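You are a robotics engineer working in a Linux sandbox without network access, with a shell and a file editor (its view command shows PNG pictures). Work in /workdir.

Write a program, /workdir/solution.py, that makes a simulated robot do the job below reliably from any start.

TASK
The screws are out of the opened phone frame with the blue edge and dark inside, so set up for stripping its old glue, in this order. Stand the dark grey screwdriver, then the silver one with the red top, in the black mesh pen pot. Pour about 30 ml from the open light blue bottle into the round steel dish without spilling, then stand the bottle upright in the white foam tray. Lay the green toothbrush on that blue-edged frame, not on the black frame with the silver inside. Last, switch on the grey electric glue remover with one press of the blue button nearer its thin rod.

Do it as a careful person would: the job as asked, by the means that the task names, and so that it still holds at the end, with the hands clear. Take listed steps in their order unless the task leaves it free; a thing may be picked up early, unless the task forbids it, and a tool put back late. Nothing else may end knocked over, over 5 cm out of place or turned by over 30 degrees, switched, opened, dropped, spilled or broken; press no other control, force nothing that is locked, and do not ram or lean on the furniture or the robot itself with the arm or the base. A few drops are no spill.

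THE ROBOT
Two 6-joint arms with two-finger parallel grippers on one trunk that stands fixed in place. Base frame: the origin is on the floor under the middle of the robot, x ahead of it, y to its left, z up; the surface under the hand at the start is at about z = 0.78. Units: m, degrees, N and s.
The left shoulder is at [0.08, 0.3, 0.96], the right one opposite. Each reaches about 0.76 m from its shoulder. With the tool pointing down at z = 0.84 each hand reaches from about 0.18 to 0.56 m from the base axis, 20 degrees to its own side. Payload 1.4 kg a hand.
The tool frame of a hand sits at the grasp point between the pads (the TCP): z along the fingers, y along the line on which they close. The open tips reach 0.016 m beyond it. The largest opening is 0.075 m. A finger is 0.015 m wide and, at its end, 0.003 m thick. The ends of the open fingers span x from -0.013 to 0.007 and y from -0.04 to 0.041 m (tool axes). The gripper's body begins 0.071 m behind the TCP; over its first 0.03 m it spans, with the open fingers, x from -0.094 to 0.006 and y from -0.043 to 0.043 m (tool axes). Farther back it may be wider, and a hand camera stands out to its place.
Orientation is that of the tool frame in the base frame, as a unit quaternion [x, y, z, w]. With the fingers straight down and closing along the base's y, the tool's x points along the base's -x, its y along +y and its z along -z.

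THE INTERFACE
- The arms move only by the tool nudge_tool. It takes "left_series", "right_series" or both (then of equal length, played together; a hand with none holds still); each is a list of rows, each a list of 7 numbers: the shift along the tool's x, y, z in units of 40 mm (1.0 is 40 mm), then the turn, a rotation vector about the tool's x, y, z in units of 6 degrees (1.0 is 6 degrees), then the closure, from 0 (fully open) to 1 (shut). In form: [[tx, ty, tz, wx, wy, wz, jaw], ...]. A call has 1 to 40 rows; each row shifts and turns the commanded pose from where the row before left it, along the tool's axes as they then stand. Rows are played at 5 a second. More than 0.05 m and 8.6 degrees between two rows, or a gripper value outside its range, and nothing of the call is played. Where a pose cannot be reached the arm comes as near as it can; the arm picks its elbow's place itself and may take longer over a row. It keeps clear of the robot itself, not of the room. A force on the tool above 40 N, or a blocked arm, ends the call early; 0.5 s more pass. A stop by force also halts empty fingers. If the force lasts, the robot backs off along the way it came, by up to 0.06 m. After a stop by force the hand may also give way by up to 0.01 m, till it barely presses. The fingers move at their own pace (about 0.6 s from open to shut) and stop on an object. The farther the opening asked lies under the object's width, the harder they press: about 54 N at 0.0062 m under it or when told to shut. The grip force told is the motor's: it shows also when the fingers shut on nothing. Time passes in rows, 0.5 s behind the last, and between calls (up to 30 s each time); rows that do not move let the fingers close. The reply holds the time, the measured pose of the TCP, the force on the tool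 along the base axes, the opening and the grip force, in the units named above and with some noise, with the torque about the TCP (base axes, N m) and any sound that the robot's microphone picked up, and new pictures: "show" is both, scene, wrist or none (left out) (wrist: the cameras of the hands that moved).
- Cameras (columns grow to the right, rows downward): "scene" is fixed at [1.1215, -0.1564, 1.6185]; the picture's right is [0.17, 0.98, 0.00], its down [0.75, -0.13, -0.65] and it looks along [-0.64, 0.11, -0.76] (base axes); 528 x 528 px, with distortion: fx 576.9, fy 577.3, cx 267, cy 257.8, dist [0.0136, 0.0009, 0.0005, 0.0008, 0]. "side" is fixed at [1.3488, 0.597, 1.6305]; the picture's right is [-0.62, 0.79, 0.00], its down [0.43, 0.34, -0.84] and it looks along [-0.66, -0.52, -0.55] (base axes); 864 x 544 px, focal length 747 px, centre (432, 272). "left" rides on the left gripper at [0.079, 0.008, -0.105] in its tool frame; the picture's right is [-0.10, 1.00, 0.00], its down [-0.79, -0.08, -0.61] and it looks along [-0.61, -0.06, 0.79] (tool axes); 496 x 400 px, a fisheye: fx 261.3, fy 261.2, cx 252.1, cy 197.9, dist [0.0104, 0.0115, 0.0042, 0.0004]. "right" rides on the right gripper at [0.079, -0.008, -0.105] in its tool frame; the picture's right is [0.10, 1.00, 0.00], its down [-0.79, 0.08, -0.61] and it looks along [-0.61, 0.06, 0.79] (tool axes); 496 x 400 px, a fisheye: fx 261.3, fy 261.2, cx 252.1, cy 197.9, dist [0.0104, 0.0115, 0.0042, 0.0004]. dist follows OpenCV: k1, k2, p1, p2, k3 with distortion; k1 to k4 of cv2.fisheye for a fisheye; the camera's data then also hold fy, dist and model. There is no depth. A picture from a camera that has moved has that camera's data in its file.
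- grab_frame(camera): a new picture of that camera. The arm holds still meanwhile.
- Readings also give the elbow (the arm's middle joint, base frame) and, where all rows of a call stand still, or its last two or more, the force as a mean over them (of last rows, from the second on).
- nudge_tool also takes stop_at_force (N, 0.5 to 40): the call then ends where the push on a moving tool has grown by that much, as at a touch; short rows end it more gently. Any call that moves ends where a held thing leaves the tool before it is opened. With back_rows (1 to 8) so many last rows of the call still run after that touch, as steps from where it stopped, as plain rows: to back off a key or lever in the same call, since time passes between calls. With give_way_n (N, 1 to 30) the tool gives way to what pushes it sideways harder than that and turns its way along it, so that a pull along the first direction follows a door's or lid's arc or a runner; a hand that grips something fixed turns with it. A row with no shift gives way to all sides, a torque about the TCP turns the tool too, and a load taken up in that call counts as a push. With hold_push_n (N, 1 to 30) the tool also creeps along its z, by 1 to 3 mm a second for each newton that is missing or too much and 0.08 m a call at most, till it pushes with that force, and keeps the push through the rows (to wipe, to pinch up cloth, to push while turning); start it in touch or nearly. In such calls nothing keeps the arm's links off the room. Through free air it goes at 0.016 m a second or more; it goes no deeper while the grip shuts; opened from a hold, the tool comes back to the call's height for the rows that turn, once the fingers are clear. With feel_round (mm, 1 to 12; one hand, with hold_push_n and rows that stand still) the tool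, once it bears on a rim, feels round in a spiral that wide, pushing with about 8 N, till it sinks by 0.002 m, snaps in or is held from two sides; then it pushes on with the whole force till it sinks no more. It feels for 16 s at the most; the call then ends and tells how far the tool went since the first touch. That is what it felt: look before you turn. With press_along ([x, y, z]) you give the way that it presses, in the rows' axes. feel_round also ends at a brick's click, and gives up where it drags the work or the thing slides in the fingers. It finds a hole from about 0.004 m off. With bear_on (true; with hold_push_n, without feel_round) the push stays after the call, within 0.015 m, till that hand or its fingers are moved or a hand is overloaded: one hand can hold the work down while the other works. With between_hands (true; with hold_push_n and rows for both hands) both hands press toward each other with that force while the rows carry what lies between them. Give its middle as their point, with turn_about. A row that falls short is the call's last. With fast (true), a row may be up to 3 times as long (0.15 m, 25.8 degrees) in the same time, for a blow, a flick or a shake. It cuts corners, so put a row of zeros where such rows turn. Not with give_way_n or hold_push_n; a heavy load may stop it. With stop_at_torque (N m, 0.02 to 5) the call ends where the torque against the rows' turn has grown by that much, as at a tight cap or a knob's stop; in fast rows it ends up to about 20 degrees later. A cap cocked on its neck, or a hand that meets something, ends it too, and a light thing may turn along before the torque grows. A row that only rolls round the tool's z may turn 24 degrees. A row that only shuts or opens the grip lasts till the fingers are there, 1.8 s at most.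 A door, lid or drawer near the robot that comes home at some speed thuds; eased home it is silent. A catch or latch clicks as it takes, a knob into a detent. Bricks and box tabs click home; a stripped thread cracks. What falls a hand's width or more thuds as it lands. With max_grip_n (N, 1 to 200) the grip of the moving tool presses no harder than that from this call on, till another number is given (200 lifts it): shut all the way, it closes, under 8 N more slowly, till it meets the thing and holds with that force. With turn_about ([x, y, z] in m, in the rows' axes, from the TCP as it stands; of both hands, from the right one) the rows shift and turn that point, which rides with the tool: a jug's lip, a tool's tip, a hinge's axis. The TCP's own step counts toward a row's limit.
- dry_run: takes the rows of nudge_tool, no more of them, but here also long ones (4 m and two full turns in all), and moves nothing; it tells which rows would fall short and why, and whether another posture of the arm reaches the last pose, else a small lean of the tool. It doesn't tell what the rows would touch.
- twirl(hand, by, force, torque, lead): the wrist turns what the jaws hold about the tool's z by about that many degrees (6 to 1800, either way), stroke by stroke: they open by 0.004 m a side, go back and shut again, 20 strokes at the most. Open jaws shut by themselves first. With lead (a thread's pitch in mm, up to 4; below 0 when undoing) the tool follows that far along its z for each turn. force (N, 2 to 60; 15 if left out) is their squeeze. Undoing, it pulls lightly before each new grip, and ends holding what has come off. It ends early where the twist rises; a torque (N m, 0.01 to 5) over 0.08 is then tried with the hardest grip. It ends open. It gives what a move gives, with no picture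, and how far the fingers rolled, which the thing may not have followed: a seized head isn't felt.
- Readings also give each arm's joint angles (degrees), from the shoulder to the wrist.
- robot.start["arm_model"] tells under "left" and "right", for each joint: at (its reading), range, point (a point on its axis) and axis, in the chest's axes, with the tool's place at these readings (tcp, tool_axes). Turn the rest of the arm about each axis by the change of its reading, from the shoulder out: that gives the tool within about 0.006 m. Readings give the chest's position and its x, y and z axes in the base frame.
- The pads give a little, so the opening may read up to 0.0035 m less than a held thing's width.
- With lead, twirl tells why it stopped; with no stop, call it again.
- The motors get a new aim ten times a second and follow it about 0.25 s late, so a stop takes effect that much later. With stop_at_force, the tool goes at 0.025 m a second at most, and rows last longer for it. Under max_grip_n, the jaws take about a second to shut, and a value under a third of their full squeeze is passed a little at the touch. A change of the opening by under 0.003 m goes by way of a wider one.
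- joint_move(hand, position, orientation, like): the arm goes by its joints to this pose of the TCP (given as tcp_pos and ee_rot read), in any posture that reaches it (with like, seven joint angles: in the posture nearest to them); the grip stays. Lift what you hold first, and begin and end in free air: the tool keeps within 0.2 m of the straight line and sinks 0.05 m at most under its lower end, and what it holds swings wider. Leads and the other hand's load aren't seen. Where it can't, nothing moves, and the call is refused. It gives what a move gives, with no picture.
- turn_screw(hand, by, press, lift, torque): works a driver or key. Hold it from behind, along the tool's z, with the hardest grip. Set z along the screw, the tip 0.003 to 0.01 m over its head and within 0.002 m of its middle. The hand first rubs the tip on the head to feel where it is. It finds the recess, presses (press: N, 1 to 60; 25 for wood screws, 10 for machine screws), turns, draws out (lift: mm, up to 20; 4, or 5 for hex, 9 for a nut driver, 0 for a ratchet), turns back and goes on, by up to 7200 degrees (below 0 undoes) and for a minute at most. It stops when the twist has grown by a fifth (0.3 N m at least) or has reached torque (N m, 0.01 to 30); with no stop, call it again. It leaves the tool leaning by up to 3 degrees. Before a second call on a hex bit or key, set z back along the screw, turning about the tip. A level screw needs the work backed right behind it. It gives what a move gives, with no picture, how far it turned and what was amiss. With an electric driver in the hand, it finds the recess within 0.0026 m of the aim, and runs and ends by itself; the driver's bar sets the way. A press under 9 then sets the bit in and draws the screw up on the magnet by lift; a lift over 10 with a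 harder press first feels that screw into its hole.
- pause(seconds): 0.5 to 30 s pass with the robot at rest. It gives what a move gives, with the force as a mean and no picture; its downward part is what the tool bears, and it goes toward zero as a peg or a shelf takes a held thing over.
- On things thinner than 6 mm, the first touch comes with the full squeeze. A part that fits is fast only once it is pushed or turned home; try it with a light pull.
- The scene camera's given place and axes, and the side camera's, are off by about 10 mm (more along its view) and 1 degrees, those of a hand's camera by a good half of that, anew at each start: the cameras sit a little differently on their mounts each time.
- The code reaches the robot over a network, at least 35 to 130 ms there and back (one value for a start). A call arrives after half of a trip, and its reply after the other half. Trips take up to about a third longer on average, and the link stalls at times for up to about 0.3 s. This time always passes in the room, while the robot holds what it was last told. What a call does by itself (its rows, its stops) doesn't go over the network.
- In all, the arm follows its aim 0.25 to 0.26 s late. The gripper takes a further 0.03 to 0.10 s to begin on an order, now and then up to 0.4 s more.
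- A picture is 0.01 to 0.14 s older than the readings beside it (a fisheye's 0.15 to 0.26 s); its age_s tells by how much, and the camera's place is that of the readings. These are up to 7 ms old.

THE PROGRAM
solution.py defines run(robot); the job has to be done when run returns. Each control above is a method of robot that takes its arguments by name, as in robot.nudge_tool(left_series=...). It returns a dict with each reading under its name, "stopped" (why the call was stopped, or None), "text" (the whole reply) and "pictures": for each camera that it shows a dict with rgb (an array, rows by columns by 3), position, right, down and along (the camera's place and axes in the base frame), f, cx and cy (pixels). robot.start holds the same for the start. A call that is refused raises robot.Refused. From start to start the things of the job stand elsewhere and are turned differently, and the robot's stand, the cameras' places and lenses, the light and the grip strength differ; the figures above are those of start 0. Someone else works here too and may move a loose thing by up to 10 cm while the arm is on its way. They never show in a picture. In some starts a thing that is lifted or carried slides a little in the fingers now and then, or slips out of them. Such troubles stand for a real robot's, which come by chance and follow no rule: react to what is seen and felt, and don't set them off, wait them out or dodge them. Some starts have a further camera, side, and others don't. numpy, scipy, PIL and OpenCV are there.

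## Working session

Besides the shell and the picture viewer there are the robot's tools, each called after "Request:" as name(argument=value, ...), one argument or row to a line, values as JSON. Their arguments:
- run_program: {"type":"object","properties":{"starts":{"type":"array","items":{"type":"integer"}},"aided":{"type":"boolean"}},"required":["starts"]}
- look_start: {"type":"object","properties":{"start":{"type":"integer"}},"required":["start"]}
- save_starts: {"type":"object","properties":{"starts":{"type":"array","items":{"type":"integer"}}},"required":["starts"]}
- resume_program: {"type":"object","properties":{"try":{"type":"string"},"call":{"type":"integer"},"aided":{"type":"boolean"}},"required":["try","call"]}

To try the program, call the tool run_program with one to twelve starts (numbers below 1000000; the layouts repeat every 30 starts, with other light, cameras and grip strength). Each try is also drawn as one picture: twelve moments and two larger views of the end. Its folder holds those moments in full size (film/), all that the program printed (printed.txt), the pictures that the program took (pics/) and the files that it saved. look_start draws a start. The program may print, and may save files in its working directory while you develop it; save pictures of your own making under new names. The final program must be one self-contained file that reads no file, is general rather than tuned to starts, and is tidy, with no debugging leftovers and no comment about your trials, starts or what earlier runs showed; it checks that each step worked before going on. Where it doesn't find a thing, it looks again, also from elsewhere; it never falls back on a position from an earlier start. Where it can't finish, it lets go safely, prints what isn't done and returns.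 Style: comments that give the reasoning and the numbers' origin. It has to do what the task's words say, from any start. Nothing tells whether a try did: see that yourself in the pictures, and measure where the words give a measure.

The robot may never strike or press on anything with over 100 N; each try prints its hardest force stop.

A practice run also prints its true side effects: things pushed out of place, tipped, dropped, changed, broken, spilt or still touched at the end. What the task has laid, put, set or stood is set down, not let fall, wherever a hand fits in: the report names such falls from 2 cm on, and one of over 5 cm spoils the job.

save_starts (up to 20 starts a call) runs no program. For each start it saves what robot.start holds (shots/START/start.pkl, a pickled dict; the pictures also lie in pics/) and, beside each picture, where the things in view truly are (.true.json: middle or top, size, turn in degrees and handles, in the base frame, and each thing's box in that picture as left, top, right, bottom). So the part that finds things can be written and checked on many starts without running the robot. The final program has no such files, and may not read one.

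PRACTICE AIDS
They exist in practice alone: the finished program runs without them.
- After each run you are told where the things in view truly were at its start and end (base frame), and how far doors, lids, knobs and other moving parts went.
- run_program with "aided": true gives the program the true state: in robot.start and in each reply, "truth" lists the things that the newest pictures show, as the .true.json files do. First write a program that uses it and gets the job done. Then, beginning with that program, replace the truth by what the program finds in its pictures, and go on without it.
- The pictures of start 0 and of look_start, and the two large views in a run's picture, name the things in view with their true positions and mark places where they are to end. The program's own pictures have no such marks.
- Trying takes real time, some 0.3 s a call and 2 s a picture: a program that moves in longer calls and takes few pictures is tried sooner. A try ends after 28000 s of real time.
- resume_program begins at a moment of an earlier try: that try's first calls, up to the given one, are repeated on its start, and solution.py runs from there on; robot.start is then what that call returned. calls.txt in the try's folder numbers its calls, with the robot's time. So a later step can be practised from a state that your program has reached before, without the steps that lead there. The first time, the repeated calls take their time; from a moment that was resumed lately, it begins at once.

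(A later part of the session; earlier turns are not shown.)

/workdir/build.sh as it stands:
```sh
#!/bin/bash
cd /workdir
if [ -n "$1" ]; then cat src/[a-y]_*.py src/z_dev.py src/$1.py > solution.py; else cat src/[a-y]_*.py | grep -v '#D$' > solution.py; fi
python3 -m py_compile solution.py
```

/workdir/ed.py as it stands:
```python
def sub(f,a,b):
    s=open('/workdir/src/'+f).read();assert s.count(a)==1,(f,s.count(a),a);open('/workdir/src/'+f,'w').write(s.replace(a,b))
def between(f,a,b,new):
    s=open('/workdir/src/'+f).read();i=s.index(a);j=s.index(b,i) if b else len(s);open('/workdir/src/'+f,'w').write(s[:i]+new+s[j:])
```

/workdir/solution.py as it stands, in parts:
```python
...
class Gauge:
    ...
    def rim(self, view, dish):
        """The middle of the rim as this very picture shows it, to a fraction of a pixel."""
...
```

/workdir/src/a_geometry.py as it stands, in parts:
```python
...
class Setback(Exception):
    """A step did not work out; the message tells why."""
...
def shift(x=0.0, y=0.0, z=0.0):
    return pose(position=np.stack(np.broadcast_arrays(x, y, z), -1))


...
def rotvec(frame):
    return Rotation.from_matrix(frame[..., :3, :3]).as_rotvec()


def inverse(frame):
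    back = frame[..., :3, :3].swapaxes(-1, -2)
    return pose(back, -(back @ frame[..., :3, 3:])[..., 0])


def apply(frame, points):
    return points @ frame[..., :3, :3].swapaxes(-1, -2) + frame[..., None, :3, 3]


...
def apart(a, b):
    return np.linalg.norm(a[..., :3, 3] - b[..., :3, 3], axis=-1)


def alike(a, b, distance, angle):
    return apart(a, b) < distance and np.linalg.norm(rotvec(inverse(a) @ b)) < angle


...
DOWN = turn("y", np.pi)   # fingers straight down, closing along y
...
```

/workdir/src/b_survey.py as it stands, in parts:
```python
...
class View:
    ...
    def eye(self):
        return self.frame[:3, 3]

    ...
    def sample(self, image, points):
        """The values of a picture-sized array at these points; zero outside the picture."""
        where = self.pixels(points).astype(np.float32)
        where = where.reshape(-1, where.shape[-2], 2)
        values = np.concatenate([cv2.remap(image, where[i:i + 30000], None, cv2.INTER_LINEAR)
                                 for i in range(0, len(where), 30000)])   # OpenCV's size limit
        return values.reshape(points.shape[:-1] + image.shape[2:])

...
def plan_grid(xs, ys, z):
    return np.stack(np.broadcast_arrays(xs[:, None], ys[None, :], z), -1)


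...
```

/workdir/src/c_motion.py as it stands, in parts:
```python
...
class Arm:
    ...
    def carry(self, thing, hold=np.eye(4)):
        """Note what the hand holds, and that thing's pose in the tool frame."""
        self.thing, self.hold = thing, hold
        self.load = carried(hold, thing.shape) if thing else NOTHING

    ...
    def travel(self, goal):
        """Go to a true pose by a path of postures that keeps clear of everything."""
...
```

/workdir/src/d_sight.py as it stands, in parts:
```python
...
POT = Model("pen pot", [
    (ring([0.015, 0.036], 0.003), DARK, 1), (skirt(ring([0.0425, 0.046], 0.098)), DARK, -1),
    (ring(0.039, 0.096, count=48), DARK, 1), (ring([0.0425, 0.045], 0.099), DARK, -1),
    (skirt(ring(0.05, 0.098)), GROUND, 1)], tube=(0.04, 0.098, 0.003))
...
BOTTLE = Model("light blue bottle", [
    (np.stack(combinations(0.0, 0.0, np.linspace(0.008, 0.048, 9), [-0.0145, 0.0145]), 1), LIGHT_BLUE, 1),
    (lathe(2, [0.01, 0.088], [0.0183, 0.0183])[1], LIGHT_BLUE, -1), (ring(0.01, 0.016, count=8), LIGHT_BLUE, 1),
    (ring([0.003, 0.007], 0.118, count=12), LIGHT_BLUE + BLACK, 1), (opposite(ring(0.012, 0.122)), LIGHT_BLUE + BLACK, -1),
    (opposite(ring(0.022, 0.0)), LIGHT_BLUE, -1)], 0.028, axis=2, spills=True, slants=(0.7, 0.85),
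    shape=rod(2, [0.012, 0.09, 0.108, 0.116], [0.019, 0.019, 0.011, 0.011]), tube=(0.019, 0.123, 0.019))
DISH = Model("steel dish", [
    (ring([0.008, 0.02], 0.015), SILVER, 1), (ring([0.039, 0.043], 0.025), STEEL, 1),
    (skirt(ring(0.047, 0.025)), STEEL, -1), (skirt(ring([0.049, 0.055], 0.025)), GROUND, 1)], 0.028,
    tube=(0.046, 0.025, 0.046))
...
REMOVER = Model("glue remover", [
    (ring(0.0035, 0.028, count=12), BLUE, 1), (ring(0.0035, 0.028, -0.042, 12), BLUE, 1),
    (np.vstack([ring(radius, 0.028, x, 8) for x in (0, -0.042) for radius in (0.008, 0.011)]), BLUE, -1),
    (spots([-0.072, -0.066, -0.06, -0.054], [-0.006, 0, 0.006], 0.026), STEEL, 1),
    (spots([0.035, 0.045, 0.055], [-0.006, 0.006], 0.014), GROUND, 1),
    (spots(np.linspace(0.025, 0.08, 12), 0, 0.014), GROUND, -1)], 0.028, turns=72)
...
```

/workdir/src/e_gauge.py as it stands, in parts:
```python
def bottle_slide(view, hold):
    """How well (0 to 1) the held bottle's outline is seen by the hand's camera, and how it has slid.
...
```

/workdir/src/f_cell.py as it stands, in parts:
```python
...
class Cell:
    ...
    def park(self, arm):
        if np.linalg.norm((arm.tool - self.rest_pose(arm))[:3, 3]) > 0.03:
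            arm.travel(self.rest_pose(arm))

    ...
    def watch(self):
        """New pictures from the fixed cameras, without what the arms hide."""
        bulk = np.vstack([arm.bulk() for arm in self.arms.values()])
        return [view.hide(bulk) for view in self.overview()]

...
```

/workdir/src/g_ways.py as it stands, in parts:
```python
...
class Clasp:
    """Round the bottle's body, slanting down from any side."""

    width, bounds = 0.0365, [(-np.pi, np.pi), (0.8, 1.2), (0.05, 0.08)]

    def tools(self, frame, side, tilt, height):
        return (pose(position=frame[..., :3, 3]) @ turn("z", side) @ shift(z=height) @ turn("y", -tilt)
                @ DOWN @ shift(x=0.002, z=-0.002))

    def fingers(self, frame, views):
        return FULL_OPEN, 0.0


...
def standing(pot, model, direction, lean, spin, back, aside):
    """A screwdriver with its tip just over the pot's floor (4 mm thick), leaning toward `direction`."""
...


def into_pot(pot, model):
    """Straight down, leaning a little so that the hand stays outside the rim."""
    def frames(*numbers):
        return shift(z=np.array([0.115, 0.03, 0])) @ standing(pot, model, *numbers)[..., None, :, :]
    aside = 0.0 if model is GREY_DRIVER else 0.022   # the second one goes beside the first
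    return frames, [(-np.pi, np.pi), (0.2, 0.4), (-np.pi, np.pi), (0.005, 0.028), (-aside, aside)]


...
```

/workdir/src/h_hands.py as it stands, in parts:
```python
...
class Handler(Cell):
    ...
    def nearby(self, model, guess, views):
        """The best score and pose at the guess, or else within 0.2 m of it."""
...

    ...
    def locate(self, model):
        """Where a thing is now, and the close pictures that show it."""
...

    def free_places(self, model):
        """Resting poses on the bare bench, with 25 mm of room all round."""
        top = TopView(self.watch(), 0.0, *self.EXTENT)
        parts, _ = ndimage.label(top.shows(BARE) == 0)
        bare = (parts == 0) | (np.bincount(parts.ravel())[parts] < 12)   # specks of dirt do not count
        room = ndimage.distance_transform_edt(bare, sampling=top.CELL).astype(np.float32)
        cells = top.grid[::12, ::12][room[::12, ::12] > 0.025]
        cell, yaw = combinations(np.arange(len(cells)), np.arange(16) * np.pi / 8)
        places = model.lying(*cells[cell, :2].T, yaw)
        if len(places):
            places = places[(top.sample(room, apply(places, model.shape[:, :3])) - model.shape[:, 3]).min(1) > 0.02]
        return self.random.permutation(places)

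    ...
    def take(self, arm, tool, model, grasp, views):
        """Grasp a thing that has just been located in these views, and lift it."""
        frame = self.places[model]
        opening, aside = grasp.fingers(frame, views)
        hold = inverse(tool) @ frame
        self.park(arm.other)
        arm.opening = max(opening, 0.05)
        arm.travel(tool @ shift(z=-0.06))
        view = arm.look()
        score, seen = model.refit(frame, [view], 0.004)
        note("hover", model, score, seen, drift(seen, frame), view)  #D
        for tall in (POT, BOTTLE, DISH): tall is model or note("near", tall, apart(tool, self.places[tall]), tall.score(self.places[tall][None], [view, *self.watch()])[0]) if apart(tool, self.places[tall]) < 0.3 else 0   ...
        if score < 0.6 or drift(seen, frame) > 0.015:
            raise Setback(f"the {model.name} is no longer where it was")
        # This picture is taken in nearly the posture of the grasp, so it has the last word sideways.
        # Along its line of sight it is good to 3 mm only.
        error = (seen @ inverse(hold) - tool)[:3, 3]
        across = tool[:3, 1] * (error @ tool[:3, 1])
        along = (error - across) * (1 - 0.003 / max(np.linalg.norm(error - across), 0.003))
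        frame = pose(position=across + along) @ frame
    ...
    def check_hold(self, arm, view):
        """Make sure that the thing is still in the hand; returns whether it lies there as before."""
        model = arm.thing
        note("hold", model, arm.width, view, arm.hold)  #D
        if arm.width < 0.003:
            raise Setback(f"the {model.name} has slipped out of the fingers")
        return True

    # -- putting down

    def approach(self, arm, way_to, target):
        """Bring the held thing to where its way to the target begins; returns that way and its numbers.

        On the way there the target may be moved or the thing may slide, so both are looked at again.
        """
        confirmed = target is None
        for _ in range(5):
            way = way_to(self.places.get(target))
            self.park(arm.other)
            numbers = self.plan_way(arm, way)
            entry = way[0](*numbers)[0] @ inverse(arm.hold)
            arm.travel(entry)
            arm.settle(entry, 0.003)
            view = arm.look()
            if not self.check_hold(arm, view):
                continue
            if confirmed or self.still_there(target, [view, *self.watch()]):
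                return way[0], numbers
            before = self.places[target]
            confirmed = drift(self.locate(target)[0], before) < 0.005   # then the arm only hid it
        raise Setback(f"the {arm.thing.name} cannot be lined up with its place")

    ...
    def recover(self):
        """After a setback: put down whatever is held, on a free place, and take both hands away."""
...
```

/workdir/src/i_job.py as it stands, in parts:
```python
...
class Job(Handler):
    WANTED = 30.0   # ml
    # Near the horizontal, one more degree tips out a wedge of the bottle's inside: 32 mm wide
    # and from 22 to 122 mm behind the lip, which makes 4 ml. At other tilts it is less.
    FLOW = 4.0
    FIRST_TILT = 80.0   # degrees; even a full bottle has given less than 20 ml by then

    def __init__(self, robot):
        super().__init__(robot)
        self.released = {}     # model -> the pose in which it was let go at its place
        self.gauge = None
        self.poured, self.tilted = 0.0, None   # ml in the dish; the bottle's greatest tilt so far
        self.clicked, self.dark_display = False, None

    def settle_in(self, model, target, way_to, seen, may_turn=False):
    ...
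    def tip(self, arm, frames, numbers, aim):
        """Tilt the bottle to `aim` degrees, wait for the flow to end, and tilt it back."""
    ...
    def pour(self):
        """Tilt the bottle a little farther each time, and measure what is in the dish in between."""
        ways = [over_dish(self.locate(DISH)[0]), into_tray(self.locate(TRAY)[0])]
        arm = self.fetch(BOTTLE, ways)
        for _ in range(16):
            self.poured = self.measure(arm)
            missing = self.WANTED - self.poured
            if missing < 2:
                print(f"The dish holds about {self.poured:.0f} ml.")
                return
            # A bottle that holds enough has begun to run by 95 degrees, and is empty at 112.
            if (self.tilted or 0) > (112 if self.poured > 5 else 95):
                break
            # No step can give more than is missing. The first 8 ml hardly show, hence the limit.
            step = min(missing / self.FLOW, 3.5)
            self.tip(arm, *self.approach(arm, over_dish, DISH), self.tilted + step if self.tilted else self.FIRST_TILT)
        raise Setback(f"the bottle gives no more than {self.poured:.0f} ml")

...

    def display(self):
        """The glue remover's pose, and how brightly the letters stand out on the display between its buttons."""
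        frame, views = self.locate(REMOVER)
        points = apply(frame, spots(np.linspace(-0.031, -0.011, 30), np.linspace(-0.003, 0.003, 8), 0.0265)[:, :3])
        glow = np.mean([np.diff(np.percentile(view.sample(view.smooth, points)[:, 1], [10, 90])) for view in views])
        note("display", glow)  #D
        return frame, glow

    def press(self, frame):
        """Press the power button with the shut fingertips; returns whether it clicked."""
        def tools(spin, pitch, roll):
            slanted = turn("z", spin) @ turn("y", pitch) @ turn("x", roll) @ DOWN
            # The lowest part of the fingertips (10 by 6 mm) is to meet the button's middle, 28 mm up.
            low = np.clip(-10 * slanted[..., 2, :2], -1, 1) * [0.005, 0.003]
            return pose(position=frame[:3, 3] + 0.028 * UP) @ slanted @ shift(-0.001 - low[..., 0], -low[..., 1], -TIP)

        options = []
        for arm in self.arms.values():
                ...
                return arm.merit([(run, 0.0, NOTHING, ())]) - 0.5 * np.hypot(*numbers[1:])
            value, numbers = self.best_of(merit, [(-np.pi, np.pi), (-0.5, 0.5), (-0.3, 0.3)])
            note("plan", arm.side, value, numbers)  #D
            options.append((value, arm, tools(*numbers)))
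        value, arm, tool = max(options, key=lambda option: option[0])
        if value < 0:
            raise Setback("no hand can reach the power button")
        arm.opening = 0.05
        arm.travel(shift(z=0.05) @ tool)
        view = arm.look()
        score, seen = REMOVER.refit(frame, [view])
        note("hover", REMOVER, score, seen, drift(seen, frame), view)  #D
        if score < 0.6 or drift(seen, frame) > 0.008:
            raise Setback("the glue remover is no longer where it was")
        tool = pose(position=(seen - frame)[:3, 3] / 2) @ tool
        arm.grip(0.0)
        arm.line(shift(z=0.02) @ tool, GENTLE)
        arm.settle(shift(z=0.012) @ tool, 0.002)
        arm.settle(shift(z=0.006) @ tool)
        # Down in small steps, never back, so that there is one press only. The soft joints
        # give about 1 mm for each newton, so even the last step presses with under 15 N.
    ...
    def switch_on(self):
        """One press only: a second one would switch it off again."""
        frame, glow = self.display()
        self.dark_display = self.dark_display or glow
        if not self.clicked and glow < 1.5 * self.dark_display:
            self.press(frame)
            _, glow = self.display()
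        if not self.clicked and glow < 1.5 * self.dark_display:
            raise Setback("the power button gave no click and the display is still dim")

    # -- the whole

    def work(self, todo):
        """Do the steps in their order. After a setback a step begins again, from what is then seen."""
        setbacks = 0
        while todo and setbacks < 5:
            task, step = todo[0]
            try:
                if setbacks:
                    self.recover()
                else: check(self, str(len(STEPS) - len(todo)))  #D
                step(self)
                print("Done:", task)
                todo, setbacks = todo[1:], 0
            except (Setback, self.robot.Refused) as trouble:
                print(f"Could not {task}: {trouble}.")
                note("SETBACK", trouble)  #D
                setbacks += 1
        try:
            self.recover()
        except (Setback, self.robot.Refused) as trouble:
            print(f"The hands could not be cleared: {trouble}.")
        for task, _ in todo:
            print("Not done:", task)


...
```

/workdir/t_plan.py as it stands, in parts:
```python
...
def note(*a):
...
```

```bash
cd /workdir && cat > /tmp/e1.py <<'EOF'
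from ed import *
sub('h_hands.py','''            raise Setback(f"the {model.name} has slipped out of the fingers")
        return True
''','''            raise Setback(f"the {model.name} has slipped out of the fingers")
        # The places of the slim things leave room for a slide, but the bottle's tilt has to be exact.
        if model is BOTTLE:
            seen, slide = bottle_slide(view, arm.hold)
            note("slide", seen, slide, np.degrees(rotvec(slide)[1]))  #D
            if seen > 0.5 and not alike(slide, np.eye(4), 0.004, 0.07):   # three times the fit's scatter
                arm.carry(model, slide @ arm.hold)
                return False
        return True
''')
sub('h_hands.py','''    def free_places(self, model):''','''    def check_neighbours(self, arm, *others):
        """Before a hand goes down: make sure that no tall thing, but for the `others`, has been moved into its way."""
        here = arm.tool
        for model in {POT, BOTTLE}.intersection(self.places).difference(others):
            before = self.places[model]
            if apart(here @ shift(z=-0.08), before) < 0.32:
                score, frame = self.nearby(model, before, self.watch())
                note("near", model, apart(here @ shift(z=-0.08), before), score, apart(frame, before))  #D
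                if score > 0.62 and apart(frame, before) > 0.02:
                    if apart(self.locate(model)[0], before) > 0.01:
                        raise Setback(f"the {model.name} has been moved")
                    self.park(arm.other)
                    arm.travel(here)

    def free_places(self, model):''')
between('h_hands.py','        for tall in (POT, BOTTLE, DISH)','        if score < 0.6 or drift','')
sub('h_hands.py','''        arm.travel(tool @ shift(z=-0.06))
''','''        arm.travel(tool @ shift(z=-0.06))
        self.check_neighbours(arm, model)
''')
sub('h_hands.py','''            arm.travel(entry)
''','''            arm.travel(entry)
            self.check_neighbours(arm, arm.thing, target)
''')
sub('i_job.py','''        arm.travel(shift(z=0.05) @ tool)
''','''        arm.travel(shift(z=0.05) @ tool)
        self.check_neighbours(arm)
''')
sub('i_job.py','''    FIRST_TILT = 80.0   # degrees; even a full bottle has given less than 20 ml by then
''','''    FIRST_TILT = 83.0   # degrees; a half-full bottle is about to run, and one three quarters full has given 25 ml
''')
sub('i_job.py','''        self.clicked, self.dark_display = False, None
''','''        self.last_hold = None                  # how the bottle seemed to lie in the hand at that tilt
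        self.clicked, self.first_display = False, None
''')
sub('i_job.py','''            # A bottle that holds enough has begun to run by 95 degrees, and is empty at 112.
            if (self.tilted or 0) > (112 if self.poured > 5 else 95):
                break
''','''            # A bottle that holds enough has begun to run by 97 degrees, and is empty at 112.
            if (self.tilted or 0) > (112 if self.poured > 5 else 97):
                break
            frames, numbers = self.approach(arm, over_dish, DISH)
            if self.tilted and arm.hold is not self.last_hold:   # it has slid, perhaps before the last tilt
                self.tilted -= 1 + min(np.degrees(np.linalg.norm(rotvec(inverse(self.last_hold) @ arm.hold))), 9)
            self.last_hold = arm.hold
''')
sub('i_job.py','self.tip(arm, *self.approach(arm, over_dish, DISH), self.tilted','self.tip(arm, frames, numbers, self.tilted')
between('i_job.py','    def display(self):','    def press(','''    def shows_off(self):
        """Find the glue remover and tell whether the display between its buttons still reads as at first."""
        frame, views = self.locate(REMOVER)
        cells = plan_grid(np.arange(-0.033, -0.009, 0.00025), np.arange(-0.006, 0.006, 0.00025), 0.0265)
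        display = views[0].sample(views[0].smooth[..., 1].copy(), apply(frame, cells))
        if self.first_display is None:
            self.first_display = display[12:-12, 10:-10].copy()
        match = cv2.matchTemplate(display, self.first_display, cv2.TM_CCOEFF_NORMED).max()
        note("display", match)  #D
        return match > 0.76   # the same letters match by over 0.85, and the running speed by under 0.65

''')
between('i_job.py','        frame, glow = self.display()\n','    # -- the whole','''        off = self.shows_off()
        if off and not self.clicked:
            self.press(self.places[REMOVER])
            off = self.shows_off()
        if off:
            raise Setback("its display has not changed")

''')
sub('i_job.py','''"""Press the power button with the shut fingertips; returns whether it clicked."""''','''"""Press the power button with the shut fingertips until it clicks."""''')
sub('i_job.py','''        try:
            self.recover()
        except (Setback, self.robot.Refused) as trouble:
            print(f"The hands could not be cleared: {trouble}.")
''','''        for _ in range(5):
            try:
                self.recover()
                break
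            except (Setback, self.robot.Refused) as trouble:
                print(f"Could not clear the hands: {trouble}.")
''')
sub('g_ways.py','''    """Round the bottle's body, slanting down from any side."""

    width, bounds = 0.0365, [(-np.pi, np.pi), (0.8, 1.2), (0.05, 0.08)]
''','''    """Round the bottle's body, slanting down from any side.

    The grip is above its centre of mass, so that a slide can only make it tilt less.
    """

    width, bounds = 0.0365, [(-np.pi, np.pi), (0.8, 1.2), (0.06, 0.078)]
''')
sub('g_ways.py','@ DOWN @ shift(x=0.002, z=-0.002))','@ DOWN @ shift(x=0.002, z=0.003))')
sub('g_ways.py','''    """Straight down, leaning a little so that the hand stays outside the rim."""
    def frames(*numbers):
        return shift(z=np.array([0.115, 0.03, 0])) @ standing(pot, model, *numbers)[..., None, :, :]
''','''    """Leaning a little, so that the hand stays outside the rim. The tip goes in midway, where it has most room."""
    def frames(*numbers):
        direction, lean, spin, back, aside = (np.asarray(number)[..., None] for number in numbers)
        rise = np.array([1, 0.25, 0])
        return shift(z=0.115 * rise) @ standing(pot, model, direction, lean, spin, back * (1 - rise), aside)
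''')
EOF
PYTHONPATH=. python3 /tmp/e1.py; ./build.sh z_full; cat t_plan.py | head -50
```

```text
import rp,sys,time,numpy as np,tab,mock,pickle
g=rp.code(globals())
QUIET=[True]
def note(*a):
    if not QUIET[0]: print('   ',*[x.name if isinstance(x,Model) else np.round(x,2) if not isinstance(x,str) else x for x in a])
def truth_places(s):
    T=tab.truth(s);out={}
    for m,n,off,dy in ((GREY_DRIVER,'grey precision screwdriver',0,0),(SILVER_DRIVER,'silver precision screwdriver',-.069,0),(TOOTHBRUSH,'cleaning toothbrush',0,0),(POT,'pen pot',0,0),(BOTTLE,'alcohol bottle',0,0),(DISH,'steel screw dish',0,0),(TRAY,'foam screen tray',0,0),(FRAME,'blue phone frame',0,90)):
        t=T[n];y=np.radians(t['yaw']+dy);c=t.get('centre',t.get('top'))
        out[m]=m.lying(c[0]+off*np.cos(y),c[1]+off*np.sin(y),y)
    return out
def setup(s):
    j=Job(mock.Mock(s,globals()));h=np.load('runs/012_start0/h.npy');T0,T=tab.truth(0)['blue phone frame']['centre'],tab.truth(s)['blue phone frame']['centre']
    h[(np.hypot(j.room.xs[:,None]-.62,j.room.ys+.29)<.07)]=0;h[(np.hypot(j.room.xs[:,None]-.47,j.room.ys-.026)<.06)]=0
    if s%30==15:
        X=np.stack(np.broadcast_arrays(j.room.xs[:,None]-T[0],j.room.ys-T[1]),-1)@turn('z',np.pi/4)[:2,:2].T+T0[:2]
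        h=ndimage.map_coordinates(h,np.moveaxis((X-[j.room.xs[0],j.room.ys[0]])/.008,-1,0),order=0)
    else: h=ndimage.shift(h,(np.array(T)-T0)[:2]/.008,order=0)
    j.room.set_heights(h)
    for m,f in truth_places(s).items(): j.remember(m,f)
    for a in j.arms.values(): a.drive([a.chain.backward(j.rest_pose(a))])
    pics=j.robot.start['pictures'];j.watch=lambda:[View('scene',pics['scene'])]
    return j
def fake_take(j,arm,tool,m,opening):
    j.park(arm.other);arm.opening=max(opening,.05);arm.travel(tool@shift(z=-.06));arm.opening=opening;arm.line(tool);arm.grip(GRASPS[m].width);arm.carry(m,inverse(tool)@j.places[m]);j.room.tubes.pop(m.name,None)
    arm.line(shift(z=.075 if m is BOTTLE else .04)@arm.tool)
def fake_put(j,arm,way):
    m=arm.thing;nu=j.plan_way(arm,way);run=way[0](*nu)@inverse(arm.hold);arm.travel(run[0]);arm.line(run[-1]);arm.grip(release_width(m));arm.carry(None)
    for t in withdrawal(m,run): arm.line(t)
    return way[0](*nu)[-1]
def slim(j,m,way,out):
    pl=j.places;op=GRASPS[m].width+.015
    v,arm,tool,_=j.plan_grasp(m,GRASPS[m],pl[m][None],[way],op);out.append('%s %s %.2f'%(m.name[:4],arm.side[0],v))
    if v<j.ROOMY and m is not TOOTHBRUSH:
        b,a2,t2,w=j.turning_plan(m,pl[m],[way],op);out.append('(turn %.2f)'%b)
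        if b>v+.1:
            fake_take(j,a2,t2,m,op);j.remember(m,fake_put(j,a2,onto_bench(w[None])));j.park(a2);out.append('at %.2f %.2f %d'%(*pl[m][:2,3],np.degrees(heading(pl[m]))))
            v,arm,tool,_=j.plan_grasp(m,GRASPS[m],pl[m][None],[way],op);out.append('%s %.2f'%(arm.side[0],v))
    fake_take(j,arm,tool,m,op);f=fake_put(j,arm,way)
    if m is not TOOTHBRUSH:
        d=np.arctan2(-f[1,0],-f[0,0]);j.potted[m]=pose(position=-pl[POT][:3,3])@standing(pl[POT],m,d,.45,0,.025,0);j.remember(POT,pl[POT])
    j.park(arm)
def bottle(j,out):
    pl=j.places;ways=[over_dish(pl[DISH]),into_tray(pl[TRAY])]
    v,arm,tool,_=j.plan_grasp(BOTTLE,GRASPS[BOTTLE],pl[BOTTLE][None],ways,FULL_OPEN);out.append('bott %s %.2f'%(arm.side[0],v))
    fake_take(j,arm,tool,BOTTLE,FULL_OPEN);P=pl[DISH][:3,3]+.01*UP
    look=j.viewpoint([arm],P,.92,.08,far=.17)[1];eye=apply(look,np.array([[.079,0,-.105]]))[0];out.append('look %.2f az %d tilt %d'%(np.linalg.norm(eye-P),np.degrees(np.arctan2(*(eye-P)[1::-1])),np.degrees(np.arccos((look@arm.hold)[2,2]))))
    arm.travel(look);n0=len(j.robot.trace);nu=j.plan_way(arm,ways[0]);fr=ways[0][0];arm.travel(fr(*nu)[0]@inverse(arm.hold));out.append('rows %d'%(len(j.robot.trace)-n0))
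    q=arm.chain.backward(fr(*nu,np.arange(50,100,4))@inverse(arm.hold));out.append('slack %.2f jump %.2f'%(arm.slack(q).min(),abs(np.diff(q,axis=0)).max()))
    arm.travel(look);j.remember(BOTTLE,fake_put(j,arm,ways[1]));j.park(arm)
```

```bash
cd /workdir && sed -i 's/and one three quarters full has given 25 ml/and one three quarters full has given under 20 ml/' src/i_job.py && tail -12 t_plan.py | cut -c1-200; (timeout 570 python3 t_plan.py 0 1 2 9 10 13 > /tmp/p1.txt 2>&1 &  timeout 570 python3 t_plan.py 15 19 23 27 5 21 > /tmp/p2.txt 2>&1; wait); cut -c1-260 /tmp/p1.txt /tmp/p2.txt
```

```text
    q=arm.chain.backward(fr(*nu,np.arange(50,100,4))@inverse(arm.hold));out.append('slack %.2f jump %.2f'%(arm.slack(q).min(),abs(np.diff(q,axis=0)).max()))
    arm.travel(look);j.remember(BOTTLE,fake_put(j,arm,ways[1]));j.park(arm)
if __name__=='__main__':
  for s in map(int,sys.argv[1:]):
    j=setup(s);pl=j.places;t=time.time();out=[]
    for f in (lambda:slim(j,GREY_DRIVER,into_pot(pl[POT],GREY_DRIVER),out),lambda:slim(j,SILVER_DRIVER,into_pot(pl[POT],SILVER_DRIVER),out),lambda:bottle(j,out),lambda:slim(j,TOOTHBRUSH,onto_frame(pl[
        try: f()
        except Setback as e:
            out.append('!! %s'%e)
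            for a in j.arms.values(): a.carry(None);a.drive([a.chain.backward(j.rest_pose(a))])
        out.append('|')
    print(s,*out,'%.0fs'%(time.time()-t),flush=True)
0 dark l 0.36 | silv l 0.50 | bott r 0.56 look 0.17 az -174 tilt 53 rows 29 slack 0.31 jump 0.07 | gree l 1.04 | 34s
1 dark l 0.41 | silv l 0.50 | bott r 0.61 look 0.17 az -174 tilt 53 rows 14 slack 0.29 jump 0.07 | gree l 1.11 | 32s
2 dark l 0.38 | silv l 0.50 | bott r 0.33 look 0.18 az 165 tilt 43 rows 10 slack 0.24 jump 0.07 | gree l 1.11 | 45s
9 dark l 0.35 | silv l 0.50 | bott r 0.66 look 0.18 az 147 tilt 39 rows 9 slack 0.32 jump 0.07 | gree l 1.10 | 38s
10 dark l 0.36 | silv l 0.50 | bott r 0.59 look 0.18 az 140 tilt 32 rows 29 slack 0.25 jump 0.07 | gree l 1.11 | 37s
13 dark l 0.39 | silv l 0.51 | bott r 0.48 look 0.17 az -174 tilt 52 rows 32 slack 0.28 jump 0.07 | gree l 1.11 | 42s
15 dark r 0.44 | silv r 0.09 (turn 0.52) at 0.41 -0.20 -90 r 0.53 | bott r 0.68 look 0.17 az 41 tilt 54 rows 46 slack 0.47 jump 0.07 | gree r 1.11 | 47s
19 dark l 0.88 | silv l 0.50 | bott r 0.59 look 0.18 az -151 tilt 53 rows 16 slack 0.26 jump 0.07 | gree l 1.10 | 27s
23 dark l 0.62 | silv l 0.49 | bott r 0.60 look 0.18 az 129 tilt 51 rows 8 slack 0.22 jump 0.07 | gree l 1.13 | 30s
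27 dark l 1.03 | silv l 0.50 | bott r 0.33 look 0.19 az -69 tilt 50 rows 12 slack 0.24 jump 0.07 | gree l 1.11 | 40s
5 dark l -0.16 (turn 0.94) at 0.45 0.23 135 l 0.96 | silv l 0.50 | bott r 0.24 look 0.17 az -174 tilt 53 rows 30 slack 0.32 jump 0.07 | gree l 1.11 | 45s
21 dark l 0.30 (turn 0.98) at 0.41 0.27 135 l 0.98 | silv l 0.50 | bott r 0.49 look 0.18 az 165 tilt 42 rows 32 slack 0.22 jump 0.08 | gree l 1.13 | 49s
```

```bash
cd /workdir
./build.sh z_full; grep -c "bottle_slide\|check_neighbours\|shows_off" solution.py
```

```text
9
```

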